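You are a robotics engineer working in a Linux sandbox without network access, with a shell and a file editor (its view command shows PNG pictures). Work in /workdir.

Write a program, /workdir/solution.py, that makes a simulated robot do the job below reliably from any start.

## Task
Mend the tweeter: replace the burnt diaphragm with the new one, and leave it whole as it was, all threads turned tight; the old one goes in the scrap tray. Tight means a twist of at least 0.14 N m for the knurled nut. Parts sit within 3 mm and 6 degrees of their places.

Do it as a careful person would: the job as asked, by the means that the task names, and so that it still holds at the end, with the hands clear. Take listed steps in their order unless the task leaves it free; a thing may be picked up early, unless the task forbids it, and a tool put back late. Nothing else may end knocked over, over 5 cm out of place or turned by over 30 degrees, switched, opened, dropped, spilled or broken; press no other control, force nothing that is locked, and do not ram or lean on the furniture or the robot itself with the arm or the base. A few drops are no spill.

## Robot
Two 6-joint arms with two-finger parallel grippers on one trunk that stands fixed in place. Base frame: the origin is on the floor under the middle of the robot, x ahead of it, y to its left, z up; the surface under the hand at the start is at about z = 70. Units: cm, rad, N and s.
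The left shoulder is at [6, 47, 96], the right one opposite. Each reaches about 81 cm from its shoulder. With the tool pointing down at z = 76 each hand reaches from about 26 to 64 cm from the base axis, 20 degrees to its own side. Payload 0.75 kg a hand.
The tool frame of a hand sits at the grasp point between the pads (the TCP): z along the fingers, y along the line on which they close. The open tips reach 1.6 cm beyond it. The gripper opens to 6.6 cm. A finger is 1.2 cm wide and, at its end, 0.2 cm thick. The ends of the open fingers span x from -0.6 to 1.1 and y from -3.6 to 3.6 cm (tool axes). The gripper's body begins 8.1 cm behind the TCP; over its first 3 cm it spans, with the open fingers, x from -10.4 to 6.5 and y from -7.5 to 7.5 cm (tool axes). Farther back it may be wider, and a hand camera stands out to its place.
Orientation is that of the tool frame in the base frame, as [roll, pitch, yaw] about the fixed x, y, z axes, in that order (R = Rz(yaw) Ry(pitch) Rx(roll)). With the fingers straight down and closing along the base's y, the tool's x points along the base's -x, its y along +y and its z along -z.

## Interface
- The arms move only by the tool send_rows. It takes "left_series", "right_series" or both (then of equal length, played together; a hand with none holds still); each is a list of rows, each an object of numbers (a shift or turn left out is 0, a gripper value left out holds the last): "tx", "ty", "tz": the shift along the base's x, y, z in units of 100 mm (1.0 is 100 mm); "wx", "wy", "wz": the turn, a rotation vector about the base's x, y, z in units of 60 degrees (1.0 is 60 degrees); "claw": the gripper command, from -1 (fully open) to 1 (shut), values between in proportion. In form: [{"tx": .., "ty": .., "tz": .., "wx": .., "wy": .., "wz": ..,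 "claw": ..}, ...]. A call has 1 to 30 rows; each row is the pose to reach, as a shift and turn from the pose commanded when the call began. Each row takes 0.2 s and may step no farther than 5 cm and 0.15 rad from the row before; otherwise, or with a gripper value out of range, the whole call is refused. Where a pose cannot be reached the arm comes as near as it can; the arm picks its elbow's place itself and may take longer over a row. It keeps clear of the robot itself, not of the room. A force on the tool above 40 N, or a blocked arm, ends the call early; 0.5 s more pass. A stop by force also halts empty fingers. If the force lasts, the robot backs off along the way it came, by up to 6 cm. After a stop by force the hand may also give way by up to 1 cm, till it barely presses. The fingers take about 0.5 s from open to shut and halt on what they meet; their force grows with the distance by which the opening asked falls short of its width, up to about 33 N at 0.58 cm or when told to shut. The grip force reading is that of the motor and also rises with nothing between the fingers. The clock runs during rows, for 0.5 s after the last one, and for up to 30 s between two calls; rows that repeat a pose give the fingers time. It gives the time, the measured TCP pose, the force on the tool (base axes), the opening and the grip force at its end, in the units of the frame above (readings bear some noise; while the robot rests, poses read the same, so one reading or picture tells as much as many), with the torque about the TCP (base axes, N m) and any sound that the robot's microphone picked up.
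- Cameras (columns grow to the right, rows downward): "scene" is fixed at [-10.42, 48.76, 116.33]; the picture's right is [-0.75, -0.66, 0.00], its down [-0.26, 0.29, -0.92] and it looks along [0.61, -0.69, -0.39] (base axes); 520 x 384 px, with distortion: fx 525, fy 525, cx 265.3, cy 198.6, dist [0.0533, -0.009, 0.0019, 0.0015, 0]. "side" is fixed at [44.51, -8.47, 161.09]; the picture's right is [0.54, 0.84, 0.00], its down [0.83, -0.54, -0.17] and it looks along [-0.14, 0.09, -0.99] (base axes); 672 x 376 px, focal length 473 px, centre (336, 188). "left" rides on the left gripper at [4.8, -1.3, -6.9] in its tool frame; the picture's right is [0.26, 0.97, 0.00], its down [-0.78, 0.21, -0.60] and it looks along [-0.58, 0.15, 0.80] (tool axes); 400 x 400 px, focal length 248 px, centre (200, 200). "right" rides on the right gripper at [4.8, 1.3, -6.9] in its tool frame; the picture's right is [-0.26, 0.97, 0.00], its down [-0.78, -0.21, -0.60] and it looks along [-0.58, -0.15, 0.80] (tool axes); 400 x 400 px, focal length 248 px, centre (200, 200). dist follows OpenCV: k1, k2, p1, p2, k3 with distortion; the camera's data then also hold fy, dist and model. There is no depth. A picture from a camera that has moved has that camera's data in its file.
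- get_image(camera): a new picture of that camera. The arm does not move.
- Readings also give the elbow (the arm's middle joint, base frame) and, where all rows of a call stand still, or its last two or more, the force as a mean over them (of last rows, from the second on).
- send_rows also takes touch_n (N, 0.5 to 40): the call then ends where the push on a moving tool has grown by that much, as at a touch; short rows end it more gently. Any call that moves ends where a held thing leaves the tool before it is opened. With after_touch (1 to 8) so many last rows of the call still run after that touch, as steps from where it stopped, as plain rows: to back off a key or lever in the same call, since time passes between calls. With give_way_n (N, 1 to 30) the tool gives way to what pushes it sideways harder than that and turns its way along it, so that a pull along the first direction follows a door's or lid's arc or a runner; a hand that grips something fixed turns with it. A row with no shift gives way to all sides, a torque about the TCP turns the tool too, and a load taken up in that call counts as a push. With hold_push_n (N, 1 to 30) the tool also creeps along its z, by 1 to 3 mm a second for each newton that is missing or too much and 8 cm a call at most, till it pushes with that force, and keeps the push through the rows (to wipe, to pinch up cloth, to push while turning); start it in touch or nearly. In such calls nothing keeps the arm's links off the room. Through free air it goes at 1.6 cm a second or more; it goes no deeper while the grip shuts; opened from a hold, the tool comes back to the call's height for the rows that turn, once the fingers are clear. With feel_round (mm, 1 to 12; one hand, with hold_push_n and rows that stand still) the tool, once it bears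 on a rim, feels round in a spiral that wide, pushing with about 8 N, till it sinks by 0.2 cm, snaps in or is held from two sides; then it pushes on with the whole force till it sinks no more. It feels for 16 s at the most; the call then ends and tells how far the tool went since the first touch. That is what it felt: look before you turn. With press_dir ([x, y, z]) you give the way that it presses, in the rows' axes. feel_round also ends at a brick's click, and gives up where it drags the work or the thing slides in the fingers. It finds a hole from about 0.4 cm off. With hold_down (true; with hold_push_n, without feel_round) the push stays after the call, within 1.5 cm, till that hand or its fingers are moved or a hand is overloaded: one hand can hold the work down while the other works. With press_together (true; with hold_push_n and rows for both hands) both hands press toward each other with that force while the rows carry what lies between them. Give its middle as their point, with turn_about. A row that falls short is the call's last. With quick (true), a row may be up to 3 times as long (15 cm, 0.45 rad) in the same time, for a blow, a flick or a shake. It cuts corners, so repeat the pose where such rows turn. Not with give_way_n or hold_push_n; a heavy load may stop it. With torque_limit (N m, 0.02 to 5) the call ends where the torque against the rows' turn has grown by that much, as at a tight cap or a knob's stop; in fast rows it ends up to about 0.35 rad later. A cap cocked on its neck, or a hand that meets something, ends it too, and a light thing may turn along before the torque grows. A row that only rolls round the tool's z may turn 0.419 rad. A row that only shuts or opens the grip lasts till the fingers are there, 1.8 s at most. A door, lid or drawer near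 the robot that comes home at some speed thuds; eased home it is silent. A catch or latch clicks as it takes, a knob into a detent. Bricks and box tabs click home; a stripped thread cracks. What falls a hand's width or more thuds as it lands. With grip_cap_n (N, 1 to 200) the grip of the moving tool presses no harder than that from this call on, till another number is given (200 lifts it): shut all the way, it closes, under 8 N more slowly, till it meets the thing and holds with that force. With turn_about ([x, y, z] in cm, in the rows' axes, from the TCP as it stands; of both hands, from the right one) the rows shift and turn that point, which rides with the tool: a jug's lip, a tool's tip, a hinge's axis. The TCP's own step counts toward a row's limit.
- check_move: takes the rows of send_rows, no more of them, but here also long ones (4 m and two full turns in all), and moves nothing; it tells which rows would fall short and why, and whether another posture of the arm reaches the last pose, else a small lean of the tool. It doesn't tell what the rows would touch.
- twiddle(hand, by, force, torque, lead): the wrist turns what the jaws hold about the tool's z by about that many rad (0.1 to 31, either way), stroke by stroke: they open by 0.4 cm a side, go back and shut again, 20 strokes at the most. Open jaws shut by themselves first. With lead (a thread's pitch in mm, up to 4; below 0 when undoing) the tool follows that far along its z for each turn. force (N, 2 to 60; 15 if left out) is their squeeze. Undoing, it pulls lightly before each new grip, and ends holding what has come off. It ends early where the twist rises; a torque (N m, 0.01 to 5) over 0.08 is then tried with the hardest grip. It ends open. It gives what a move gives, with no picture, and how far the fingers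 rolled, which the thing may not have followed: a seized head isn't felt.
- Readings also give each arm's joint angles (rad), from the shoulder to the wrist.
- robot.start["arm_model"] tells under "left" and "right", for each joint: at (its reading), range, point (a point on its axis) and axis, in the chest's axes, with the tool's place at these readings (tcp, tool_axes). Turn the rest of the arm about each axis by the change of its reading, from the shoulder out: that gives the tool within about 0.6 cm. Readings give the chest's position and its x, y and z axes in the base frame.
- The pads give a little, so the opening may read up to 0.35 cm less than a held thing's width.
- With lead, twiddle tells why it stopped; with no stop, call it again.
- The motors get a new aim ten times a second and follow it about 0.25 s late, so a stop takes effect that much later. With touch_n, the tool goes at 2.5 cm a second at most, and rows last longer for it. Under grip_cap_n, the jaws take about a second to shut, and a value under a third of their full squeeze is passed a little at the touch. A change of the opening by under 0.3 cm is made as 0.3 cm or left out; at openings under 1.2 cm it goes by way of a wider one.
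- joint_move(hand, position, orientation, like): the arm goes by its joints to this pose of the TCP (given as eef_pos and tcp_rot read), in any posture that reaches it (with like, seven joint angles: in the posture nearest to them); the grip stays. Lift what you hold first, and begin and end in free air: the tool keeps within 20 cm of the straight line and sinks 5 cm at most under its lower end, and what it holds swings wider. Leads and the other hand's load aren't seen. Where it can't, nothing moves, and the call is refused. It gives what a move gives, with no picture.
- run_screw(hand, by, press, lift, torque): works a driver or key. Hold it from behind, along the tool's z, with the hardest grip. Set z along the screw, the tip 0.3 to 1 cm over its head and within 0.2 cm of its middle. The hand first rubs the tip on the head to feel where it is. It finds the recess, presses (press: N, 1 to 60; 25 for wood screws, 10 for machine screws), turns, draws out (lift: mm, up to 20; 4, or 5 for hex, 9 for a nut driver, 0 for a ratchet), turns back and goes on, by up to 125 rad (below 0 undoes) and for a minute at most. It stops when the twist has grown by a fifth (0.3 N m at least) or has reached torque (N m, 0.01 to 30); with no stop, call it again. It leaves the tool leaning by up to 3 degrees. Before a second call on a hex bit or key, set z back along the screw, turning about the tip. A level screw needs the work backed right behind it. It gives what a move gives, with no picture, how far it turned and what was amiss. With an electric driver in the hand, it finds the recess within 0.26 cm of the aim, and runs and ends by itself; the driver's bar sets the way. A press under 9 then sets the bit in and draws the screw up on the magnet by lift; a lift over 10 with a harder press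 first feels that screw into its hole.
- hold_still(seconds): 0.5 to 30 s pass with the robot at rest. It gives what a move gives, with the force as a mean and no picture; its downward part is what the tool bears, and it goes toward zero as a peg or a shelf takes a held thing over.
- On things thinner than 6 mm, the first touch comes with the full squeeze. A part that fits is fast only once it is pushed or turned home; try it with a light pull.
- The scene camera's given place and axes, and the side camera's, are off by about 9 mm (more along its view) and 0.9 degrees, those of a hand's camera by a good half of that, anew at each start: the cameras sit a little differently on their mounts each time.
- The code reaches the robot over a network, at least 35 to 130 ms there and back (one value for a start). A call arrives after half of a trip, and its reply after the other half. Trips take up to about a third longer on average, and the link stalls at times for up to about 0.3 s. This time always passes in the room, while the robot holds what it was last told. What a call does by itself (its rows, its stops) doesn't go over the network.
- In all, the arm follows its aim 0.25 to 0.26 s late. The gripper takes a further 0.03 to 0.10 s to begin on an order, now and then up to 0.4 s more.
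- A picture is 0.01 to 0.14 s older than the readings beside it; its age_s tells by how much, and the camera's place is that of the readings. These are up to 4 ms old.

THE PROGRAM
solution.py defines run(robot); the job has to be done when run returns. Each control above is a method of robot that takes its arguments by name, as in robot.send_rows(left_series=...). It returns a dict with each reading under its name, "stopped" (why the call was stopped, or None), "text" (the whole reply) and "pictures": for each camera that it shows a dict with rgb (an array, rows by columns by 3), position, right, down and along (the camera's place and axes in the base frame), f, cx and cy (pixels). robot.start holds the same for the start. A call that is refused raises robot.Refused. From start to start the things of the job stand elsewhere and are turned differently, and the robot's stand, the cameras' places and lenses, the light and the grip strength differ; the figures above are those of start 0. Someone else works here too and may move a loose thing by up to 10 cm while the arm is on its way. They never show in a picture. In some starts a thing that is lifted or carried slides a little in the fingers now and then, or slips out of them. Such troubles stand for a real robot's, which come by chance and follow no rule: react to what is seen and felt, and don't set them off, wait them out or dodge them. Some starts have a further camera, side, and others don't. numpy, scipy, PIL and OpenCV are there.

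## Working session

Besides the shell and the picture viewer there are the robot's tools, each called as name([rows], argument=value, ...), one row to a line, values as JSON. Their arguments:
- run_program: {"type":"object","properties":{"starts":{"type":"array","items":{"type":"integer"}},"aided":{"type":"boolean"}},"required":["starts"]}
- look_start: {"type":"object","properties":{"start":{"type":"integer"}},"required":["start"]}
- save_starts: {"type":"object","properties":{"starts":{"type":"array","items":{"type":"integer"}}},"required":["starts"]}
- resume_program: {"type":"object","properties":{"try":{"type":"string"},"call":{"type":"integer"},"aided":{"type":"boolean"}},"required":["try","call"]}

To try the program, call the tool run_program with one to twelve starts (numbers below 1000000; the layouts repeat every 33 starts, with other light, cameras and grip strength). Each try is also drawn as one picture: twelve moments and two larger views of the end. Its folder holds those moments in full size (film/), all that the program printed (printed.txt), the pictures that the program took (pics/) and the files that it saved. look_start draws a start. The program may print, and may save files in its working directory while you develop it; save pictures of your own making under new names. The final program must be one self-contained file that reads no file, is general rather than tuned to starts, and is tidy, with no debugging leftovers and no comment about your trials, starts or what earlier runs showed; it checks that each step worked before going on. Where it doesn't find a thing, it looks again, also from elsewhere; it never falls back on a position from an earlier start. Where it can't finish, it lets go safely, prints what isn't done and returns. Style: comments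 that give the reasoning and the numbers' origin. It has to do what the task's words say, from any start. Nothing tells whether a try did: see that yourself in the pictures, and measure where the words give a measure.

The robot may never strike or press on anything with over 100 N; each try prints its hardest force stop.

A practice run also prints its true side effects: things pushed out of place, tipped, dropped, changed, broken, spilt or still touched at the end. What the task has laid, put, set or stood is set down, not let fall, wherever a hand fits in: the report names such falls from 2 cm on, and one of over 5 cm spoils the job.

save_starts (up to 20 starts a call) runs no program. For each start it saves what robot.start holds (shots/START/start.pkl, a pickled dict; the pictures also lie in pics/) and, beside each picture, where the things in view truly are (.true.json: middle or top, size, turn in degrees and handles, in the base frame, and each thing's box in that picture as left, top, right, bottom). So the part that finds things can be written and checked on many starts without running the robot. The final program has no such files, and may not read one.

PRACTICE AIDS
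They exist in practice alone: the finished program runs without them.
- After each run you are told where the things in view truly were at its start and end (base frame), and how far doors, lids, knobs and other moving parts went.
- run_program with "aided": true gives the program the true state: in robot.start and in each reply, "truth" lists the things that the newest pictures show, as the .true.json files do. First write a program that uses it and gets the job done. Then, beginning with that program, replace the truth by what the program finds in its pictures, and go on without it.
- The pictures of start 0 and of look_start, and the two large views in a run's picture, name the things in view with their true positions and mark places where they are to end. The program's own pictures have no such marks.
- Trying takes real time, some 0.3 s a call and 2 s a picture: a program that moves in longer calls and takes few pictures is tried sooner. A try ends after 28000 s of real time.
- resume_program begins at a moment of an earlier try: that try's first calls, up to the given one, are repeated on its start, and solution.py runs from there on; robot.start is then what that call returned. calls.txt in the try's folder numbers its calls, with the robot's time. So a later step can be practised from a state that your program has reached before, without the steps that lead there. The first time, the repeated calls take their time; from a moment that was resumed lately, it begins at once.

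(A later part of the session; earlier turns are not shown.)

```bash
cd /workdir && cat src/f_job.py
```

```text
# ---------------------------------------------------------------- the job

BOARD_Z = 71.2         # the board lies on a table at about 70; the pictures refine this
STROKE = 2.85          # rad to either side; the wrist's range is 3.05
NUT_FREE = 0.45        # cm that a nut climbs, in about six turns, before it comes off
SHUT = 0.0
TIGHT = 0.14           # N m, from the task


class Job:
    def __init__(self, robot):
        self.arms = [Arm(robot, "right"), Arm(robot, "left")]
        self.room = Room()
        self.working = None

    # ---- seeing

    def look(self, arm):
        picture = arm.picture()
        if arm.fingers_seen < 2 and not self.held_by(arm) and arm.see_fingers(picture):
            picture.camera = arm.camera()
        # From low down and far aside the magnet shows only as a corner, which misleads.
        x, y, z = arm.tool()[:3, 3]
        picture.magnet = arm.see_magnet(picture, self.room.solids(magnet=False)) if np.hypot(x, y) < z + 2 else None
        return picture

    def hidden(self, arm, picture, skip, height):
        solids = [apply(inv(picture.camera), solid) for solid in self.room.solids(skip, height)]
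        return picture.mask(arm.own_solids() + solids)

    def measure(self, arm, picture, thing, expected, doubt, changes=(), span=0.0, shown=0.3, met=0.7):
        """Fits a thing at an expected pose, or else within span of that pose with one of these
        changes, and gives its pose in the room. None unless so large a share of its outline
        is shown, and so large a share of that is met."""
        kind = thing.kind
        prior = inv(picture.camera) @ expected
        if prior[2, 3] < 3:
            return None
        inside = self.room.lying_at(thing, *expected[:2, 3], 0.0)[1] == IN_TRAY
        hidden = self.hidden(arm, picture, [thing] + [self.room.tray] * inside, expected[2, 3] + kind.height)
        fits = [picture.fit(kind.edges, prior, doubt, hidden, None, (5, 4, 3, 2, 2))]
        for change in changes if fits[0].share < 0.85 else ():
            start = picture.search(kind.edges, [prior @ change], hidden, 2 * int(span * picture.f / prior[2, 3] / 2 + 1))
            fits.append(picture.fit(kind.edges, prior @ change, doubt, hidden, start, (6, 4, 3, 2, 2)))
        fit = max(fits, key=lambda fit: fit.share * fit.count)
        if fit.share < met or fit.count < shown * len(kind.edges(inv(prior)[:3, 3])):
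            return None
        return picture.camera @ fit.pose

    def measure_lying(self, arm, picture, thing, expected, **shares):
        """The height is measured too, since the arm knows its own only to some 3 mm away
        from the magnet."""
        doubt = spread((0.01, 0.01, 0.002 if thing.kind.round else 0.2), (1, 1, 0.2))
        turns = [flat(0, 0, 0, yaw) for yaw in ((0,) if thing.kind.round else (0, 0.12, -0.12))]
        T = self.measure(arm, picture, thing, expected, doubt, turns, 1.2, **shares)
        return None if T is None else flat(*T[:3, 3], yaw_of(T))

    def see_lying(self, arm, picture, thing, **shares):
        """Measures a thing that lies about where it was last seen."""
        T = self.measure_lying(arm, picture, thing, thing.pose, **shares)
        if T is None:
            raise Lost(thing, "is not where it was")
        thing.rest = T

    def held_by(self, arm):
        return [thing for thing in self.room.things if thing.arm is arm]

    def feel_held(self, thing):
        if thing.arm.width < thing.kind.width - 0.7:
            raise Lost(thing, "has slipped out of the fingers")

    def see_held(self, thing):
        """Measures how a thing sits in the fingers. They centre it; it may slide between them
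        and swing about the line on which they close."""
        arm = thing.arm
        self.feel_held(thing)
        picture = self.look(arm)
        R = np.kron(np.eye(2), thing.grip[:3, :3])
        doubt = R.T @ spread((0.01, 0.05, 0.002 if thing.kind.round else 0.03), (0.3, 0.06, 0.15)) @ R
        slides = [flat(0, 0, z) for z in (0, -0.3, -0.6, -0.9, 0.4)]
        T = self.measure(arm, picture, thing, picture.camera @ inv(arm.mount()) @ thing.grip, doubt, slides, 0.8)
        if T is not None:
            thing.grip = arm.mount() @ inv(picture.camera) @ T
        return T is not None

    # ---- searching

    def overview(self, arm):
        return self.view(arm, (-3, 8 * arm.sign, 0), 32, -0.25 * arm.sign, FULL_WIDTH)

    def locate(self, arm):
        """Finds the tweeter from high above the table. Till then the room's frame is the base's."""
        self.take_turn(arm)
        for x, y, yaw in ((29, 6, -0.25), (34, 0, -0.25), (27, 14, 0.0), (36, 12, 0.2), (26, -4, -0.5)):
            at = (x, y * arm.sign, BOARD_Z + 28)
            for width in (2.6, FULL_WIDTH):
                arm.move(turned(downward(at, yaw * arm.sign), (0, -0.17, 0), at), speed=3.5, claw=claw_for(width))
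                picture = arm.picture()
                arm.see_fingers(picture)
            picture.camera = arm.camera()
            top = TopView(picture, picture.mask(arm.own_solids()), (20, 58), (-28, 28), BOARD_Z + 2)
            state, covariance = arm.state.copy(), arm.covariance.copy()
            for spot in top.spots((PLATE_HALF, PLATE_HALF), 1.0, like_tweeter, top.seen):
                for turn_by in (0.0, 0.2, -0.2):
                    arm.state[6:10] = *-turn(UP * turn_by) @ (*spot[:2], BOARD_Z), turn_by
                    fit = arm.see_magnet(picture, self.room.solids(magnet=False))
                    if fit is not None and fit.share > 0.85:
                        break
                    arm.state, arm.covariance = state.copy(), covariance.copy()
                else:
                    continue
                # A drawing in the leaflet could pass in one picture, but not in two.
                if self.overview(arm).magnet is not None:
                    return
                arm.state, arm.covariance = state, covariance
                break
        raise Trouble("the tweeter can't be found")

    def spots(self, arm, picture, thing):
        """The poses and places where a picture shows a thing's colour and outline."""
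        kind, room = thing.kind, self.room
        # Brass and the tray are much the same colour; any other part may be seen in the tray.
        skip = [thing] if kind is NUT else [thing, room.tray]
        top = TopView(picture, self.hidden(arm, picture, skip, 0.0), (BOARD_FRONT - 6, LEAFLET_FOOT),
                      (-BOARD_SIDE - 6, BOARD_SIDE + 6), kind.height)
        spots = top.spots(kind.half, kind.corner, kind.colour, on_board(top.grid[..., 0], top.grid[..., 1]))
        # Its two ends look alike: take it to have turned as little as may be.
        before = yaw_of(thing.last)
        return [room.lying_at(thing, x, y, before + wrap(yaw - before, np.pi)) for x, y, yaw in spots]

    def pick_out(self, arm, picture, thing):
        """Takes the first spot in a picture whose edges are the thing's too. True if there is one."""
        for guess, place in self.spots(arm, picture, thing):
            T = self.measure_lying(arm, picture, thing, guess, shown=0.65, met=0.75)
            if T is not None:
                thing.lies(T, place)
                return True
        return False

    def see_from_above(self, thing):
        point = thing.pose[:3, 3]
        arm = self.nearest_arm(point)
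        self.see_lying(arm, self.view(arm, point, 16, 0.0, FULL_WIDTH), thing)

    def nearest_arm(self, point):
        return max(self.arms, key=lambda arm: arm.slack(downward(point, 0)))

    def find(self, thing):
        """Searches for a thing: where it was last, from high up, and then all over the board."""
        last = thing.last[:3, 3]
        if thing.seat is not None and last[2] > STEEL_TOP / 2 and np.hypot(*last[:2]) < 2 * MAGNET_RADIUS:
            arm = self.nearest_arm(thing.seat[:3, 3])
            picture = self.view(arm, thing.seat[:3, 3], 10, 0.0, FULL_WIDTH)
            for rise in (0.0, NUT_FREE):
                seat = raised(thing.seat, rise)
                T = self.measure(arm, picture, thing, seat, spread(0.02, (0.1, 0.1, 0.15)), met=0.75)
                if T is not None:
                    thing.lies(flat(*T[:3, 3], yaw_of(T)), STUDS)
                    return
        points = [(x, y, 0) for x in (-9, 1) for y in (-20, -10, 0, 10, 20) if (x, y) != (1, 0)]
        points.sort(key=lambda point: np.linalg.norm(point - last))
        views = [((np.clip(last[0], BOARD_FRONT, 2), last[1], 0), 20, 0.0)]
        views += [((-3, 8 * sign, 0), 32, -0.25 * sign) for sign in ((1, -1) if last[1] > 0 else (-1, 1))]
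        views += [(point, 14, yaw) for yaw in (0.0, 0.6) for point in points]
        for point, height, yaw in views:
            arm = self.nearest_arm(point)
            if self.pick_out(arm, self.view(arm, point, height, yaw, FULL_WIDTH), thing):
                return
        raise Trouble(f"the {thing.name} can't be found")

    def survey(self):
        """Learns each arm's errors from views of the magnet, and finds the tray and the new part."""
        self.arms[1].reset_command(self.home(self.arms[1]))
        for arm in self.arms:
            self.locate(arm)
            views = ((14, 0.0, 3.3), (8, 1.2 * arm.sign, FULL_WIDTH), (8, -0.9 * arm.sign, 5.9))
            if not any([self.view(arm, (0, 0, 4), *view).magnet for view in views]):
                raise Trouble("the tweeter doesn't look from near as it did from above")
            picture = self.overview(arm)
            for thing in (self.room.tray, self.room.new):
                if thing.pose is None:
                    self.pick_out(arm, picture, thing)

    # ---- moving

    def home(self, arm):
        return downward((30, 30 * arm.sign, BOARD_Z + 26), 0)

    def take_turn(self, arm):
        """Only one hand is over the board at a time. A stop of either arm changes the
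        commanded pose of both, so the one that has waited gets its own anew."""
        if arm is self.working:
            return
        if self.working is not None:
            self.travel(self.working, self.working.base() @ self.home(self.working))
        if arm is not None:
            arm.reset_command(self.home(arm))
        self.working = arm

    def back_off(self):
        """Lifts the working hand straight up from among things that may have shifted."""
        arm = self.working
        if arm is not None and arm.tool()[2, 3] < STUD_TOP + 3:
            arm.move(raised(arm.tool(), 3), speed=0.8)

    def travel(self, arm, goal, width=None):
        """Goes to a pose by the lowest way that clears everything; an empty hand may set its opening."""
        start, goal = arm.tool(), arm.within_reach(goal)
        held = self.held_by(arm)
        width = None if held else width
        points = hand_points(max(arm.width, width or 0))
        for thing in held:
            points = np.r_[points, apply(thing.grip, thing.kind.foot)]
        # Anything loose may have been moved into a longer way; the tray is the tallest.
        floor = TRAY_HEIGHT + 0.6 if np.linalg.norm((goal - start)[:2, 3]) > 3 else -np.inf
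        for height in np.arange(min(start[2, 3], goal[2, 3], 31), 32, 0.5):
            first, last = (arm.within_reach(raised(T, max(height - T[2, 3], 0))) for T in (start, goal))
            way = np.array([apply(T, points) for T in arm.sweep(first, last)])
            if way[..., 2].min() > floor and self.room.gap(way, arm.origin()).min() > 0.8:
                break
        goals = [T for T, other in ((first, start), (last, goal)) if T[2, 3] - other[2, 3] > 0.2] + [goal]
        arm.move(*goals, speed=1.5 if held else 3.5, claw=None if width is None else claw_for(width))
        for thing in held:
            self.feel_held(thing)

    def view(self, arm, point, height, yaw, width=None):
        """Looks at a point from a height above it."""
        self.take_turn(arm)
        point = np.array(point, float)
        # The fingers leave the upper half of the picture free; its middle looks 15 degrees ahead.
        T = downward(point + UP * height, yaw) @ pose((0.27 * (height + 6.9) - 4.8, 0, 0))
        self.travel(arm, arm.within_reach(T, point), width)
        return self.look(arm)

    # ---- taking things

    def approach(self, arm, thing, grasp):
        """Brings the open fingers round a thing, looking on the way. False if it has moved so
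        far, or the hand stays so far off, that the grasp must be planned anew."""
        self.take_turn(arm)
        planned = thing.pose
        top = STUD_TOP - planned[2, 3] if thing.place == STUDS else thing.kind.top
        clear = top + 0.9 - thing.kind.hold
        for _ in range(3):
            aimed = thing.pose
            self.travel(arm, raised(aimed @ grasp, clear), thing.kind.opening)
            picture = self.look(arm)
            if thing.place == STUDS:
                break
            self.see_lying(arm, picture, thing)
            if np.abs(untwist(inv(planned) @ thing.pose) * [0, 0, 5, 1, 1, 0]).max() > 1.0:
                return False
            if np.linalg.norm((thing.pose - aimed)[:2, 3]) < 0.4:
                break
        goal = thing.pose @ grasp
        arm.settle(raised(goal, clear), side=0.2, height=0.4, yaw=0.05)
        arm.move(goal, speed=0.8)
        arm.settle(goal, side=0.15, height=0.15, yaw=0.04)
        picture = self.look(arm)
        if thing.place != STUDS:
            self.see_lying(arm, picture, thing)
        goal = thing.pose @ grasp
        arm.settle(goal, side=0.08 if thing.kind.round else 0.15, height=0.15, yaw=0.04)
        if np.linalg.norm(apply(goal, (0, 0, TIP)) - apply(arm.tool(), (0, 0, TIP))) < 0.4:
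            return True
        thing.failed.append(arm.side)
        self.back_off()
        return False

    def grip(self, arm, thing):
        arm.rest(SHUT)
        if abs(arm.width - thing.kind.width + 0.15) > 0.35:
            arm.rest(thing.kind.opening)
            thing.failed.append(arm.side)
            raise Lost(thing, "is not between the fingers")

    def take(self, arm, thing, grasp):
        """Grips a thing, or unscrews it, and lifts it straight up till it is clear."""
        on_studs = thing.place == STUDS
        if thing.kind is NUT and on_studs:
            self.unscrew(arm, thing)
        else:
            self.grip(arm, thing)
        if on_studs:
            for each in self.arms:
                each.doubt_magnet()
        if thing.kind is NUT:
            # A nut is round, so its frame may be taken to have turned with the hand.
            thing.rest = flat(*thing.rest[:3, 3], yaw_of(arm.tool() @ inv(NUT.grasps[grasp])))
        clear = STUD_TOP + 0.8 - thing.pose[2, 3] if on_studs else 1.2
        thing.grip = inv(arm.tool()) @ thing.pose
        thing.grip[1, 3] = 0
        thing.arm, thing.grasp, thing.place = arm, grasp, HELD
        arm.move(raised(arm.tool(), clear), speed=0.4, free=False)
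        self.see_held(thing)

    # ---- leaving things

    def lower(self, thing, target, end, speed):
        """Lowers what is held to a height over a pose by steps, so that whatever it meets gets
        only a light push. False if it is held up on the way."""
        for _ in range(8):
            before = thing.pose[2, 3] - target[2, 3]
            aim = before - 1.0 if before > end + 1.3 else end
            thing.arm.move(raised(target, aim) @ inv(thing.grip), speed=speed, free=False)
            self.feel_held(thing)
            if aim == end:
                return True
            if thing.pose[2, 3] - target[2, 3] > before - 0.3:
                break
        return False

    def release(self, thing, T, place):
        """Lets go, rises clear of the thing and sees that it lies as meant."""
        arm = thing.arm
        arm.rest(thing.kind.opening)
        thing.lies(T, place)
        clear = STUD_TOP + 0.9 - T[2, 3] if place == STUDS else 3.0 if place == IN_TRAY else thing.kind.top + 0.8
        arm.move(raised(arm.tool(), clear), speed=0.8)
        self.see_lying(arm, self.look(arm), thing)

    def set_down(self, thing, target, place):
        """Sets a thing down on the board or in the tray, unless something is in the way."""
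        arm = thing.arm
        above = raised(target, TRAY_HEIGHT + 0.7)
        self.travel(arm, above @ inv(thing.grip))
        self.see_held(thing)
        arm.settle(above @ inv(thing.grip), side=0.3, height=0.5, yaw=0.05, tries=6)
        if self.lower(thing, target, 0.5, 0.6):
            arm.land(target @ inv(thing.grip))
        self.feel_held(thing)
        if thing.pose[2, 3] > target[2, 3] + 0.4:
            self.see_held(thing)
        # The lowest thing that could lie in the way is 0.9 cm high.
        if thing.pose[2, 3] < target[2, 3] + 0.7:
            return self.release(thing, flat(*thing.pose[:2, 3], target[2, 3], yaw_of(thing.pose)), place)
        if place == IN_TRAY:
            raise Lost(self.room.tray, "is not under the hand")
        print(f"Something lies where the {thing.name} was to go.")
        self.room.taken.append(target[:2, 3])
        self.back_off()

    def into_tray(self, thing, target):
        """The part in the hand hides most of the tray, so it is looked at before and after too."""
        arm, tray = thing.arm, self.room.tray
        self.travel(arm, raised(target, 8) @ inv(thing.grip))
        planned = tray.pose
        self.see_lying(arm, self.look(arm), tray, shown=0.1)
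        if np.linalg.norm((tray.pose - planned)[:2, 3]) < 0.8:
            self.set_down(thing, target, IN_TRAY)
            self.see_from_above(tray)

    def aim_at_studs(self, thing, above):
        """Brings a held part's holes over the studs. The holes leave 1 mm of play."""
        arm = thing.arm
        for side in (0.15, 0.06, 0.06):
            seen = self.see_held(thing)
            arm.settle(above @ inv(thing.grip), thing.grip[:3, 3], side, 0.25,
                       1 if thing.kind.round else 0.012, landing=STUD_TOP, tries=10)
        miss = arm.miss(above @ inv(thing.grip), thing.grip[:3, 3], STUD_TOP)
        return seen and np.linalg.norm(miss[3:5]) < 0.12

    def sink_onto_studs(self, thing, target):
        """Lowers a part from just over the studs as far as it goes; True if that is its seat,
        or for a nut the thread's start."""
        stop = raised(target, NUT_FREE if thing.kind is NUT else 0)
        for _ in range(3):
            before = thing.pose[2, 3]
            thing.arm.sink(before - STUD_TOP + 0.55, thing.grip[:3, 3])
            if thing.pose[2, 3] < STUD_TOP - 0.3 or thing.pose[2, 3] > before - 0.06:
                break

        def is_on(height):
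            return (self.see_held(thing) and thing.pose[2, 3] < height and tilt_of(thing.pose) < 0.12
                    and np.linalg.norm((thing.pose - stop)[:2, 3]) < 0.3)

        return is_on(STUD_TOP - 0.15) and self.lower(thing, stop, -0.25, 0.25) and is_on(stop[2, 3] + 0.2)

    def onto_studs(self, thing, target):
        """Threads a held part onto the studs; one that lands on a stud's end is lifted and
        aimed again. False if it needs a new grip."""
        arm = thing.arm
        above = raised(target, STUD_TOP + 0.45 - target[2, 3])
        self.travel(arm, raised(above, 0.5) @ inv(thing.grip))
        for _ in range(5):
            if self.aim_at_studs(thing, above) and self.sink_onto_studs(thing, target):
                return True
            arm.move(raised(above, 0.3) @ inv(thing.grip), speed=0.4, free=False)
            if tilt_of(thing.kind.grasps[thing.grasp] @ thing.grip) > 0.15:
                break
        return False

    # ---- the nuts

    def regrip(self, arm, nut, angle, climbed):
        """Opens, rolls the wrist back for a stroke and grips a nut anew. The arm's command is
        left alone while it is near enough, for the joints creep after each new one."""
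        arm.roll((angle, nut.kind.opening))
        tips = nut.seat[:3, 3] + UP * (0.5 + 0.8 * climbed)
        for _ in range(4):
            miss = tips - apply(arm.tool(), (0, 0, TIP))
            if abs(miss[2]) < 0.33 and np.linalg.norm(miss[:2]) < 0.25:
                break
            arm.settle(downward(tips + UP * TIP, yaw_of(arm.tool())), side=0.14, height=0.22, yaw=1, tries=8)
            arm.rest()
        arm.roll((angle, SHUT))
        self.feel_nut(arm, nut)

    def feel_nut(self, arm, nut):
        if abs(arm.width - nut.kind.width) > 0.4:
            arm.rest(nut.kind.opening)
            raise Lost(nut, "is not between the fingers")

    def unscrew(self, arm, nut):
        """Turns a nut off its thread; a light pull after each late stroke tells when."""
        arm.rest()
        for stroke in range(16):
            climbed = min(0.07 * stroke, NUT_FREE)
            self.regrip(arm, nut, STROKE, climbed)
            arm.roll((-STROKE, SHUT))
            self.feel_nut(arm, nut)
            if stroke >= 6:
                before = arm.tool()
                arm.move(raised(before, 0.5), free=False)
                risen = arm.tool()[2, 3] - before[2, 3]
                if risen > 0.25:
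                    nut.rest = raised(nut.seat, NUT_FREE + risen)
                    return
                arm.rest()
        raise Trouble(f"the {nut.name} doesn't come off")

    def screw_down(self, arm, nut):
        """Starts a nut that is held against its thread and runs it down till the twist rises."""
        nut.lies(nut.seat, STUDS)
        for stroke in range(24):
            if stroke:
                self.regrip(arm, nut, -STROKE, max(NUT_FREE - 0.07 * stroke, 0))
            # The first stroke may be too short to catch the thread; by the 11th it has missed.
            pressed = stroke in (1, 11, 12)
            if pressed:
                arm.move(raised(arm.tool(), -0.2), free=False)
            # The stop comes 0.25 s late, so the strokes slow down where the seat is due.
            ran = arm.roll((STROKE, SHUT), pace=0.41 if stroke < 6 else 0.25, torque_limit=0.1)
            if pressed or not stroke or not ran:
                arm.rest(nut.kind.opening)
            if not ran and stroke >= 5:
                return self.leave_nut(arm, nut)
        raise Trouble(f"the {nut.name} doesn't run down")

    def leave_nut(self, arm, nut):
        arm.move(raised(arm.tool(), 2.0))
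        self.see_lying(arm, self.look(arm), nut)

    def twist_nut(self, arm, nut):
        """Turns a nut on in small steps with one grip, and gives the twist that it stood.
        One reading scatters by 0.04 N m, so this is the best mean of three in a row."""
        angle = min(arm.rolled(), STROKE - 1.2)
        self.regrip(arm, nut, angle, 0.0)
        start, twists, best = arm.tool(), [0.0, 0.0], 0.0
        for step in range(1, 15):
            if not arm.roll((angle + 0.08 * step, SHUT)):
                break
            twists.append(arm.twist_felt())
            best = max(best, np.mean(twists[-3:]))
            # Fingers that slip on the knurl walk off it sideways.
            if best > 2 * TIGHT or np.linalg.norm((arm.tool() - start)[:2, 3]) > 0.2:
                break
        arm.rest(nut.kind.opening)
        return best

    def tighten(self, nut):
        """Turns a seated nut on with up to three grips, and gives the twist that it stood."""
        for _ in range(4):
            self.bring(nut, STUDS)
            arm, grasp = self.room.plan(self.arms, nut, STUDS)[:2]
            try:
                self.approach(arm, nut, NUT.grasps[grasp])
                for _ in range(3):
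                    best = self.twist_nut(arm, nut)
                    if best > TIGHT + 0.09:
                        break
                    if best < 0.08:
                        # It was stopped short of its seat.
                        self.regrip(arm, nut, -STROKE, 0.0)
                        arm.roll((STROKE, SHUT), pace=0.25, torque_limit=0.1)
                        arm.rest(nut.kind.opening)
                self.leave_nut(arm, nut)
                return best
            except Lost as news:
                self.recover(news)
        return 0.0

    def tighten_both(self):
        """Tightens the nuts by turns, since each presses the stack away from under the other.
        The wrist's own friction makes up to 0.05 N m of a reading, so that much over TIGHT
        is needed; a wider margin is tried for first."""
        for nut in self.room.nuts:
            self.tighten(nut)
        for margin in (0.09, 0.07, 0.05, 0.05):
            twists = [self.tighten(nut) for nut in self.room.nuts]
            if min(twists) > TIGHT + margin:
                return
        raise Trouble(f"the nuts stood only {twists[0]:.2f} and {twists[1]:.2f} N m")

    # ---- the steps

    def advance(self, thing, place):
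        """Takes the next step in bringing a thing to a place."""
        arm, grasp, target, at = self.room.plan(self.arms, thing, place)
        if thing.place != HELD:
            if at == IN_TRAY:
                self.see_from_above(self.room.tray)
            if not self.approach(arm, thing, thing.kind.grasps[grasp]):
                return
            if thing.kind is NUT and thing.place == place == STUDS:
                self.grip(arm, thing)
                self.screw_down(arm, thing)
            else:
                self.take(arm, thing, grasp)
            return
        self.take_turn(arm)
        if at == STUDS:
            if not self.onto_studs(thing, target):
                self.bring(thing, ASIDE)
            elif thing.kind is NUT:
                self.screw_down(arm, thing)
            else:
                self.release(thing, target, STUDS)
        elif at == IN_TRAY:
            self.into_tray(thing, target)
        else:
            self.set_down(thing, target, ASIDE)

    def recover(self, news):
        print(f"Looking again: {news}.")
        self.back_off()
        for thing in self.room.things:
            # An empty hand sees more.
            if thing.place == HELD and thing is not news.thing:
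                try:
                    self.bring(thing, ASIDE)
                except Trouble as trouble:
                    print(f"Searching with a full hand: {trouble}.")
        news.thing.lose()

    def bring(self, thing, place):
        """Brings a thing to a place, and finds again whatever is lost on the way."""
        for _ in range(20):
            try:
                for each in self.room.things:
                    if each.pose is None:
                        self.find(each)
                if self.room.is_at(thing, place):
                    return
                self.advance(thing, place)
            except Lost as news:
                self.recover(news)
        raise Trouble(f"the {thing.name} couldn't be brought {place}")

    def check_scrap(self):
        """Someone may have moved the tray or the old part since it was put there."""
        for thing in (self.room.tray, self.room.burnt):
            try:
                self.see_from_above(thing)
            except Lost as news:
                self.recover(news)
                self.find(thing)
        self.bring(self.room.burnt, IN_TRAY)

    def steps(self):
        """The job's steps in their order, each with its name."""
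        room = self.room

        def carry(name, thing, place):
            return name, lambda: self.bring(thing, place)

        return ([("find the parts", self.survey)]
                + [carry(f"take off the {nut.name}", nut, ASIDE) for nut in room.nuts]
                + [carry("take off the cover", room.cover, ASIDE),
                   carry("scrap the burnt diaphragm", room.burnt, IN_TRAY),
                   carry("fit the new diaphragm", room.new, STUDS),
                   carry("fit the cover", room.cover, STUDS)]
                + [carry(f"run down the {nut.name}", nut, STUDS) for nut in room.nuts]
                + [("tighten the nuts", self.tighten_both), ("check the scrap tray", self.check_scrap)])

    def let_go(self):
        """Sets down whatever is held, on a free spot or else right below, and opens."""
        arm = self.working
        if arm is not None and not self.held_by(arm):
            arm.rest(max(arm.width, NUT.opening))
        self.back_off()
        for thing in self.room.things:
            if thing.place == HELD:
                arm = thing.arm
                try:
                    _, _, spot, _ = self.room.plan(self.arms, thing, ASIDE)
                    self.set_down(thing, spot, ASIDE)
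                except (Trouble, Lost) as news:
                    print(f"While letting go: {news}.")
                if thing.place == HELD:
                    self.lower(thing, flat(*thing.pose[:2, 3], 0, yaw_of(thing.pose)), 0.0, 0.6)
                    arm.rest(thing.kind.opening)
                    thing.lies(thing.pose, ASIDE)
                    self.back_off()


def run(robot):
    job = Job(robot)
    steps = job.steps()
    try:
        while steps:
            steps[0][1]()
            del steps[0]
        print("The tweeter is mended, its nuts are tight and the burnt diaphragm is in the scrap tray.")
    except (Trouble, Lost, robot.Refused) as trouble:
        print(f"Stopped: {trouble}. Not done: {', '.join(name for name, _ in steps)}.")
        job.let_go()
    job.take_turn(None)
```

```bash
cd /workdir && cat src/c_vision.py src/e_room.py
```

```text
# ---------------------------------------------------------------- fitting shapes to pictures

GAMMA = 2.2


class Picture:
    """A hand camera's picture, with the means to fit edge models to it."""

    def __init__(self, data):
        self.rgb = np.asarray(data["rgb"])
        self.smooth = cv2.GaussianBlur(self.rgb.astype(np.float32), (0, 0), 0.6)
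        # A lens blurs light, not levels: only in linear light does an edge stay in its place.
        self.light = cv2.GaussianBlur((self.rgb.astype(np.float32) / 255) ** GAMMA, (0, 0), 0.6)
        self.size = np.array(self.rgb.shape[1::-1])
        self.f = float(data["f"])
        self.centre = np.array([data["cx"], data["cy"]]) - 0.5   # as an index of pixels
        self.camera = None                                        # its pose in the room

    def project(self, points):
        """Pixels of points that are given in the camera's frame."""
        return self.centre + self.f * points[..., :2] / np.maximum(points[..., 2:], 0.3)

    def mask(self, solids):
        """Where these convex solids (camera frame) lie in the picture, with a margin."""
        mask = np.zeros(self.rgb.shape[:2], np.uint8)
        for solid in solids:
            if solid[:, 2].max() > 0.3:
                hull = cv2.convexHull(np.clip(self.project(solid), -3000, 3000).astype(np.int32))
                cv2.fillConvexPoly(mask, hull, 1)
        return cv2.dilate(mask, np.ones((5, 5), np.uint8)) > 0

    def shows(self, pixels, hidden):
        inside = ((pixels > 3) & (pixels < self.size - 4)).all(axis=-1)
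        at = np.clip(np.round(pixels), 0, self.size - 1).astype(int)
        return inside if hidden is None else inside & ~hidden[at[..., 1], at[..., 0]]

    def trace(self, model, T, hidden):
        """The visible edge points of a thing at T (camera frame): pixels, outward normals,
        colour changes and how each moves along its normal with a twist of the thing."""
        table = model(inv(T)[:3, 3])
        points = apply(T, table[:, :3])
        pixels = self.project(points)
        seen = self.shows(pixels, hidden) & (points[:, 2] > 1.0)
        table, points, pixels = table[seen], points[seen], pixels[seen]
        along = self.project(points + 1e-3 * table[:, 3:6] @ T[:3, :3].T) - pixels
        outward = self.project(points + 1e-3 * table[:, 6:9] @ T[:3, :3].T) - pixels
        normals = np.c_[along[:, 1], -along[:, 0]]
        normals /= np.linalg.norm(normals, axis=1)[:, None] + 1e-12
        normals *= np.where((normals * outward).sum(axis=1) < 0, -1, 1)[:, None]
        slope = np.c_[normals, -(normals * points[:, :2]).sum(axis=1) / points[:, 2]]
        slope = (slope * self.f / points[:, 2:]) @ T[:3, :3]
        return pixels, normals, table[:, 9:], np.c_[np.cross(table[:, :3], slope), slope]

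    def nearest_edges(self, pixels, normals, changes, reach):
        """How far along each normal the likeliest edge lies, and whether there is one."""
        steps = np.arange(-reach - 1, reach + 1.01, 0.5)
        across = np.c_[-normals[:, 1], normals[:, 0]]
        light = 0
        for side in (-1, 0, 1):
            at = (pixels + side * across)[:, None] + steps[None, :, None] * normals[:, None]
            light = light + cv2.remap(self.light, at.astype(np.float32), None, cv2.INTER_LINEAR,
                                      borderMode=cv2.BORDER_REPLICATE) / 3
        levels = 255 * light ** (1 / GAMMA)
        change = (levels[:, 2:] - levels[:, :-2])[:, 1:-1]
        slope = np.linalg.norm(light[:, 2:] - light[:, :-2], axis=2)
        steps = steps[2:-2]
        peaks = ((slope[:, 1:-1] >= slope[:, :-2]) & (slope[:, 1:-1] > slope[:, 2:])
                 & ((change * changes[:, None]).sum(axis=2) >= 0))
        strength = np.where(peaks, np.linalg.norm(change, axis=2), 0)
        rows, best = np.arange(len(pixels)), (strength * np.exp(-0.5 * (steps / (0.7 * reach)) ** 2)).argmax(axis=1)
        a, b, c = (slope[rows, best + k] for k in (0, 1, 2))
        offsets = steps[best] + 0.25 * np.clip((a - c) / np.minimum(a - 2 * b + c, -1e-9), -2, 2)
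        # The grain of the pictures stays under 5 levels a pixel.
        return offsets, strength[rows, best] > 5

    def fit(self, model, prior, covariance, hidden=None, start=None, reaches=(6, 4, 3, 2, 2)):
        """Fits a thing's pose (camera frame) to the edges, held by what is known already."""
        T = prior if start is None else start
        weight = np.linalg.inv(covariance)
        fit = Fit(T, covariance, 0.0, 0)
        for reach in reaches:
            pixels, normals, changes, J = self.trace(model, T, hidden)
            if len(pixels) < 8:
                return Fit(T, covariance, 0.0, 0)
            offsets, found = self.nearest_edges(pixels, normals, changes, reach)
            known, step, scale = untwist(inv(prior) @ T), np.zeros(6), reach / 4
            for _ in range(5):
                # Cauchy weights; neighbours err alike, so a point counts as 0.5 px at best.
                w = found / (1 + ((offsets - J @ step) / scale) ** 2) / scale ** 2
                information = J.T @ (J * w[:, None]) + weight
                step = np.linalg.solve(information, J.T @ (w * offsets) - weight @ known)
            T = T @ twist(step)
            good = found & (np.abs(offsets - J @ step) < 0.8)
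            fit = Fit(T, np.linalg.inv(information), float(good.mean()), len(good))
        return fit

    def search(self, model, starts, hidden, span):
        """Slides the model's edges over the picture from each start, by up to span pixels,
        and gives the pose that meets most edges."""
        blurred = cv2.GaussianBlur(self.smooth, (0, 0), 1.5)
        gx, gy = (cv2.Sobel(blurred, -1, *order) / 8 for order in ((1, 0), (0, 1)))
        if hidden is not None:
            gx[hidden], gy[hidden] = 0, 0
        grid = np.arange(-span, span + 1, 2)
        shifts = np.stack(np.meshgrid(grid, grid), axis=-1).reshape(-1, 1, 2)
        best = (-np.inf, starts[0], np.zeros(2))
        for T in starts:
            pixels, normals, changes, _ = self.trace(model, T, None)
            if len(pixels) < 8:
                continue
            at = (pixels[None] + shifts).astype(np.float32)
            slope = (cv2.remap(gx, at, None, cv2.INTER_NEAREST) * normals[:, :1]
                     + cv2.remap(gy, at, None, cv2.INTER_NEAREST) * normals[:, 1:])
            signed = np.einsum("spc,pc->sp", slope, changes)
            meets = np.where(changes.any(axis=1), signed, np.abs(slope).sum(axis=2) - 3)
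            score = np.clip(meets, -12, 12).mean(axis=1)
            if score.max() > best[0]:
                best = (score.max(), T, shifts[score.argmax(), 0])
        _, T, shift = best
        return shifted(T, np.r_[shift * T[2, 3] / self.f, 0])


def ramp(value, low, high):
    return np.clip((value - low) / (high - low), 0, 1)


# How much a colour looks like each thing's. Red, blue and light are logarithms of R/G, B/G
# and G, less those of the board's wood, which takes out the camera's cast and exposure.
def like_red(red, blue, light):
    return ramp(red, 0.1, 0.35)


def like_yellow(red, blue, light):
    return ramp(-blue, 0.2, 0.6)


def like_brass(red, blue, light):
    return np.maximum(ramp(-blue, 0.12, 0.45), ramp(light, 0.25, 0.5))   # its face may glare


def like_black(red, blue, light):
    return ramp(blue - red, 0.1, 0.35) * ramp(-light, 0.15, 0.45)


def like_brown(red, blue, light):
    return ramp(blue + 0.5 * red - 0.5 * light, 0.05, 0.3) * ramp(-light, 0.0, 0.25)


def like_tweeter(red, blue, light):
    """Dark amid warm wood; the leaflet's drawings of it are dark amid cooler paper."""
    return (ramp(-light, 0.2, 0.7) - 2 * ramp(red - blue, -0.3, 0.3)) / 2


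class TopView:
    """A picture laid onto a level plane, to search it for things by colour and outline."""

    STEP = 0.25

    def __init__(self, picture, hidden, xs, ys, z):
        self.grid = np.stack(np.meshgrid(np.arange(*xs, self.STEP), np.arange(*ys, self.STEP), [z],
                                         indexing="ij"), axis=-1)[:, :, 0]
        points = apply(inv(picture.camera), self.grid)
        pixels = picture.project(points)
        self.seen = picture.shows(pixels, hidden) & (points[..., 2] > 1)
        r, g, b = np.log(cv2.remap(picture.smooth, pixels.astype(np.float32), None, cv2.INTER_LINEAR) + 8).transpose(2, 0, 1)
        self.colours = np.array([r - g, b - g, g])

    def spots(self, half, corner, likeness, ground, count=3):
        """The likeliest places (x, y, yaw) of a rounded rectangle that stands out from its
        surroundings. ground marks where most of the view is wood."""
        ground = self.seen & ground
        if ground.sum() < 400:
            return []
        like = likeness(*(self.colours - np.median(self.colours[:, ground], axis=1)[:, None, None]))
        like, seen = (like * self.seen).astype(np.float32), self.seen.astype(np.float32)
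        reach = int((np.hypot(*half) + 2) / self.STEP)
        offsets = np.stack(np.meshgrid(*[np.arange(-reach, reach + 1) * self.STEP] * 2, indexing="ij"), axis=-1)
        yaws = [0.0] if half[0] == half[1] else np.arange(15) * np.pi / 15
        scores = []
        for yaw in yaws:
            beyond = outside(offsets @ turn(UP * yaw)[:2, :2], half, corner)
            (inner, shown), (outer, around) = (
                [cv2.filter2D(field, -1, (zone / zone.sum()).astype(np.float32), borderType=cv2.BORDER_CONSTANT)
                 for field in (like, seen)] for zone in (beyond < 0, (beyond > 0.4) & (beyond < 1.9)))
            # What is partly hidden counts for less.
            scores.append((inner / np.maximum(shown, 0.2) - outer / np.maximum(around, 0.2)) * ramp(shown, 0.2, 0.9))
        scores, found = np.array(scores), []
        while len(found) < count and scores.max() > 0.2:
            k, i, j = np.unravel_index(scores.argmax(), scores.shape)
            found.append((*self.grid[i, j, :2], yaws[k]))
            scores[:, np.linalg.norm(self.grid - self.grid[i, j], axis=2) < half[1] + 1] = 0
        return found


class Fit:
    """A fitted pose, its covariance, and the share and number of edge points behind it."""

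    def __init__(self, T, covariance, share, count):
        self.pose, self.covariance, self.share, self.count = T, covariance, share, count



# ---------------------------------------------------------------- the things and the room

class Kind:
    """The shape of a thing, with its frame in the middle of its foot, and how it is held."""

    def __init__(self, half, corner, height, edges, colour, dome=0.0, hold=0.0):
        self.half, self.corner, self.height = np.array(half), corner, height
        self.edges, self.colour, self.top = edges, colour, height + dome
        self.round = half[0] == half[1]
        self.outline = rounded(half, corner, 0.5)[0] if not self.round else circle(corner, 16)[0]
        self.solids = [prism(self.outline, 0.0, height)]
        self.foot = lifted(np.r_[self.outline, 0.5 * self.outline[::3], [(0, 0)]], 0.0)
        if dome:
            self.solids.append(np.r_[lifted(circle(1.9, 12)[0], height), lifted(circle(0.9, 12)[0], self.top)])
        self.hold = hold                    # the fingertips' height above its foot
        self.width = 2 * half[0]
        self.opening = self.width + 1.15    # the arm comes down within 3 mm of its aim
        self.grasps, self.costs = map(np.array, zip(*self.ways_to_hold()))

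    def ways_to_hold(self):
        """Tool poses in its frame, with a cost for each. A flat part is held across its
        width, its middle at the middle of the pads; a lean about the line on which they close
        gains reach and leaves them flat on its sides."""
        tips = UP * self.hold
        if self.round:
            return [(downward(tips + UP * TIP, yaw), 0.0) for yaw in np.arange(12) * np.pi / 6]
        return [(turned(downward(tips + UP * TIP, yaw) @ pose((-0.3, 0, 0)), (lean, 0, 0), tips), 15 * abs(lean))
                for yaw in (np.pi / 2, -np.pi / 2) for lean in (0, 0.08, -0.08, 0.16, -0.16, 0.26, -0.26, 0.36, -0.36)]


NUT = Kind((NUT_RADIUS, NUT_RADIUS), NUT_RADIUS, NUT_HEIGHT, nut_edges, like_brass, hold=0.35)
COVER = Kind(PART_HALF, PART_CORNER, COVER_HEIGHT, cover_edges, like_black, hold=0.45)
NEW = Kind(PART_HALF, PART_CORNER, FLANGE, diaphragm_edges, like_red, dome=0.8, hold=0.2)
BURNT = Kind(PART_HALF, PART_CORNER, FLANGE, diaphragm_edges, like_brown, dome=0.8, hold=0.2)
TRAY = Kind(TRAY_HALF, TRAY_CORNER, TRAY_HEIGHT, tray_edges, like_yellow)

STUDS, ASIDE, IN_TRAY, HELD = "on the studs", "aside", "in the tray", "in the hand"


class Thing:
    def __init__(self, name, kind, seat=None, place=ASIDE):
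        self.name, self.kind, self.seat, self.place = name, kind, seat, place
        self.rest = seat if place == STUDS else None    # its pose when no hand has it
        self.arm = self.grasp = self.grip = None        # else the arm, the grasp, its pose in the tool
        self.last = np.eye(4)                           # where it was before it was lost
        self.failed = []                                # the side of each hand that missed it

    @property
    def pose(self):
        return self.arm.tool() @ self.grip if self.place == HELD else self.rest

    def lies(self, T, place):
        self.rest, self.place, self.arm, self.grip = T, place, None, None

    def lose(self):
        self.last = self.last if self.pose is None else self.pose
        self.lies(None, ASIDE)

    def is_seated(self):
        """Within the task's 3 mm and 6 degrees of its place on the studs."""
        return (self.place == STUDS and np.abs((self.rest - self.seat)[:3, 3]).max() < 0.3
                and (self.kind.round or abs(wrap(yaw_of(self.rest), np.pi)) < 0.1))


def on_board(x, y):
    return (x > BOARD_FRONT) & (np.abs(y) < BOARD_SIDE)


class Room:
    """What stands where, and what follows from that for seeing and for moving."""

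    def __init__(self):
        self.tray = Thing("scrap tray", TRAY)
        self.new = Thing("new diaphragm", NEW, flat(0, 0, STEEL_TOP))
        self.burnt = Thing("burnt diaphragm", BURNT, flat(0, 0, STEEL_TOP), STUDS)
        self.cover = Thing("cover", COVER, flat(0, 0, STEEL_TOP + FLANGE), STUDS)
        self.nuts = [Thing(name, NUT, flat(0, y, STEEL_TOP + FLANGE + COVER_HEIGHT), STUDS)
                     for name, y in (("right nut", -STUD_Y), ("left nut", STUD_Y))]
        self.things = [self.tray, self.new, self.burnt, self.cover] + self.nuts
        self.taken = []     # spots where something unseen was in the way

    def known(self, skip=()):
        return [thing for thing in self.things if thing.pose is not None and thing not in skip]

    def solids(self, skip=(), above=-np.inf, magnet=True):
        """Convex pieces of all that reaches above a height, and so may hide what lies there."""
        solids = [prism(circle(STUD_RADIUS + 0.05, 8, (0, y))[0], STEEL_TOP, STUD_TOP) for y in (-STUD_Y, STUD_Y)]
        if magnet:
            solids += [prism(circle(MAGNET_RADIUS, 24)[0], PLATE_TOP, STEEL_TOP),
                       prism(rounded((CLEAT_HALF, CLEAT_HALF), 2.5, 1.0)[0], 0.0, CLEAT_TOP)]
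        solids += [apply(thing.pose, solid) for thing in self.known(skip) for solid in thing.kind.solids]
        return [np.c_[solid[:, :2], np.maximum(solid[:, 2], above)] for solid in solids
                if solid[:, 2].max() > above + 0.2]

    def gap(self, points, base, skip=(), tweeter=True):
        """The least distance from each set of points to anything in the room."""
        x, z = points[..., 0], points[..., 2]
        gap = (LEAFLET_FOOT + LEAFLET_LEAN * z - x) / np.hypot(1, LEAFLET_LEAN) - 0.5
        # The robot's own platform ends at x = 18.4 and z = 83.5 of its frame.
        gap = np.minimum(gap, np.maximum(x - base[0] - 18.4, z - base[2] - 83.5) - 0.5)
        boxes = [(thing.pose, thing.kind.half, thing.kind.corner, thing.kind.top)
                 for thing in self.known(skip) if thing.place != HELD and (tweeter or thing.place != STUDS)]
        if tweeter:
            boxes += [(np.eye(4), (CLEAT_HALF, CLEAT_HALF), 2.5, CLEAT_TOP),
                      (np.eye(4), (MAGNET_RADIUS, MAGNET_RADIUS), MAGNET_RADIUS, STEEL_TOP),
                      (np.eye(4), (STUD_RADIUS, STUD_Y + STUD_RADIUS), 0.0, STUD_TOP)]
        for T, half, corner, top in boxes:
            local = apply(inv(T), points)
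            gap = np.minimum(gap, np.maximum(outside(local, half, corner), local[..., 2] - top))
        return gap.min(axis=-1)

    def is_at(self, thing, place):
        if place == STUDS:
            return thing.is_seated()
        if place == IN_TRAY and thing.place != HELD:
            foot = apply(inv(self.tray.pose) @ thing.pose, thing.kind.foot)
            return outside(foot, TRAY_HALF, TRAY_CORNER).max() < 0.2 and foot[:, 2].max() < 2 * TRAY_FLOOR + 0.4
        return thing.place in (ASIDE, IN_TRAY)

    def lying_at(self, thing, x, y, yaw):
        """The pose and kind of place of a thing that lies there: in the tray, on the board
        or on the table."""
        if thing is not self.tray and self.tray.pose is not None:
            if outside(apply(inv(self.tray.pose), (x, y, 0)), TRAY_HALF, TRAY_CORNER) < 0:
                return flat(x, y, TRAY_FLOOR, yaw), IN_TRAY
        return flat(x, y, 0.0 if on_board(x, y) else -BOARD_HEIGHT, yaw), ASIDE

    def strain(self, arm, thing, poses, place):
        """A cost for holding a thing at each pose with each of its grasps: infinite where the
        arm can't, else rising as its reach, its wrist's range or the room runs short."""
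        tools = np.asarray(poses)[None] @ thing.kind.grasps[:, None]
        slack = arm.slack(tools)
        points = hand_points(thing.kind.opening) @ tools[..., :3, :3].swapaxes(-1, -2) + tools[..., None, :3, 3]
        gap = self.gap(points, arm.origin(), [thing, self.tray] if place == IN_TRAY else [thing], place != STUDS)
        roll = np.abs(arm.roll_for(tools))
        cost = (thing.kind.costs[:, None] + 0.8 * np.maximum(3 - slack, 0) ** 2 + 4 * np.maximum(1.2 - gap, 0) ** 2
                + 0.1 * roll ** 2)
        # A lean of 6 degrees, which the pads and the soft wrist still bear, gains the last 2.3 cm.
        reserve = np.min([slack - LEAST_SLACK + 2.3, gap, 5 * (2.85 - roll)], axis=0)
        # What was just possible before the grip has to stay so after the next picture.
        return np.where(reserve > (-0.25 if thing.place == HELD else 0), cost, np.inf)

    def free_spots(self, thing, base):
        """Poses on the bare board, and a cost for each: near the tweeter is best, with room
        for fingers round the neighbours."""
        yaws = [0.0] if thing.kind.round else np.arange(12) * np.pi / 6
        poses = np.array([flat(x, y, 0, yaw) for x in np.arange(BOARD_FRONT, LEAFLET_FOOT, 0.8)
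                          for y in np.arange(-BOARD_SIDE, BOARD_SIDE, 1.0) for yaw in yaws])
        points = thing.kind.foot @ poses[:, :3, :3].swapaxes(1, 2) + poses[:, None, :3, 3]
        rim = np.minimum(points[..., 0] - BOARD_FRONT, BOARD_SIDE - np.abs(points[..., 1])).min(axis=1)
        gap = self.gap(points, base, [thing])
        cost = 0.1 * np.linalg.norm(poses[:, :2, 3], axis=1) + np.maximum(2.5 - gap, 0) ** 2 + np.maximum(1.5 - rim, 0) ** 2
        # A flat part may stand out over the board's rim by a fifth of its width.
        free = (gap > 0.85) & (rim > (0.3 if thing.kind.round else -1.0))
        for spot in self.taken:
            cost += 10 * np.maximum(10 - np.linalg.norm(poses[:, :2, 3] - spot, axis=1), 0)
        return poses[free], cost[free]

    def targets(self, thing, place):
        """The poses that a thing may take in the tray or on the studs."""
        if place == IN_TRAY:
            return [self.tray.pose @ flat(0, 0, TRAY_FLOOR, yaw) for yaw in np.arange(4) * np.pi / 2]
        # The cover goes back the way round that it was; the diaphragm's ends are alike.
        turns = 12 if thing.kind.round else 1 if thing is self.cover else 2
        return [thing.seat @ flat(0, 0, 0, yaw) for yaw in np.arange(turns) * 2 * np.pi / turns]

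    def plan(self, arms, thing, place):
        """The arm, grasp, target and kind of place for a thing's next move. Where no arm
        reaches both ends well, it is first laid on a spot that both arms reach."""
        def strains(poses, at):
            return np.array([self.strain(arm, thing, poses, at) for arm in arms])

        relay = 3.0
        taking = strains([thing.pose], thing.place)
        for k, arm in enumerate(arms):
            taking[k] += relay * thing.failed.count(arm.side)
        if thing.place == HELD:
            taking[:] = np.inf
            taking[arms.index(thing.arm), thing.grasp] = 0
        final = STUDS if place == ASIDE else place
        targets = self.targets(thing, final)
        ending = strains(targets, final)
        ways = [] if place == ASIDE else [(taking + ending, targets, final)]
        if place == ASIDE or ways[0][0].min() > relay:
            spots, cost = self.free_spots(thing, arms[0].origin())
            if len(spots):
                there = strains(spots, ASIDE)
                onward = (there + ending.min(axis=2, keepdims=True)).min(axis=(0, 1))
                if place == ASIDE and min(arm.slack(downward(UP * 6, 0)) for arm in arms) < 2:
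                    # One arm barely reaches the tweeter: keep the strip that both reach free.
                    shared = np.min([arm.slack(spots @ downward(UP * 2, 0)) for arm in arms], axis=0)
                    cost = cost + 1.5 * np.clip(shared + 4, 0, 4)
                if thing.kind is NUT and self.cover.place == STUDS and place == ASIDE:
                    # The cover needs most room, so it has the first choice.
                    kept = inv(self.plan(arms, self.cover, ASIDE)[2])
                    cost = cost + 3 * np.maximum(3.5 - outside(apply(kept, spots[:, :3, 3]), PART_HALF, PART_CORNER), 0) ** 2
                ways.append((taking + there + onward + cost + relay, spots, ASIDE))
        total, poses, at = min(ways, key=lambda way: way[0].min(), default=(np.array(np.inf), None, None))
        if not np.isfinite(total.min()):
            raise Trouble(f"no hand can bring the {thing.name} {place}")
        a, g, p = np.unravel_index(total.argmin(), total.shape)
        return arms[a], g, poses[p], at
```

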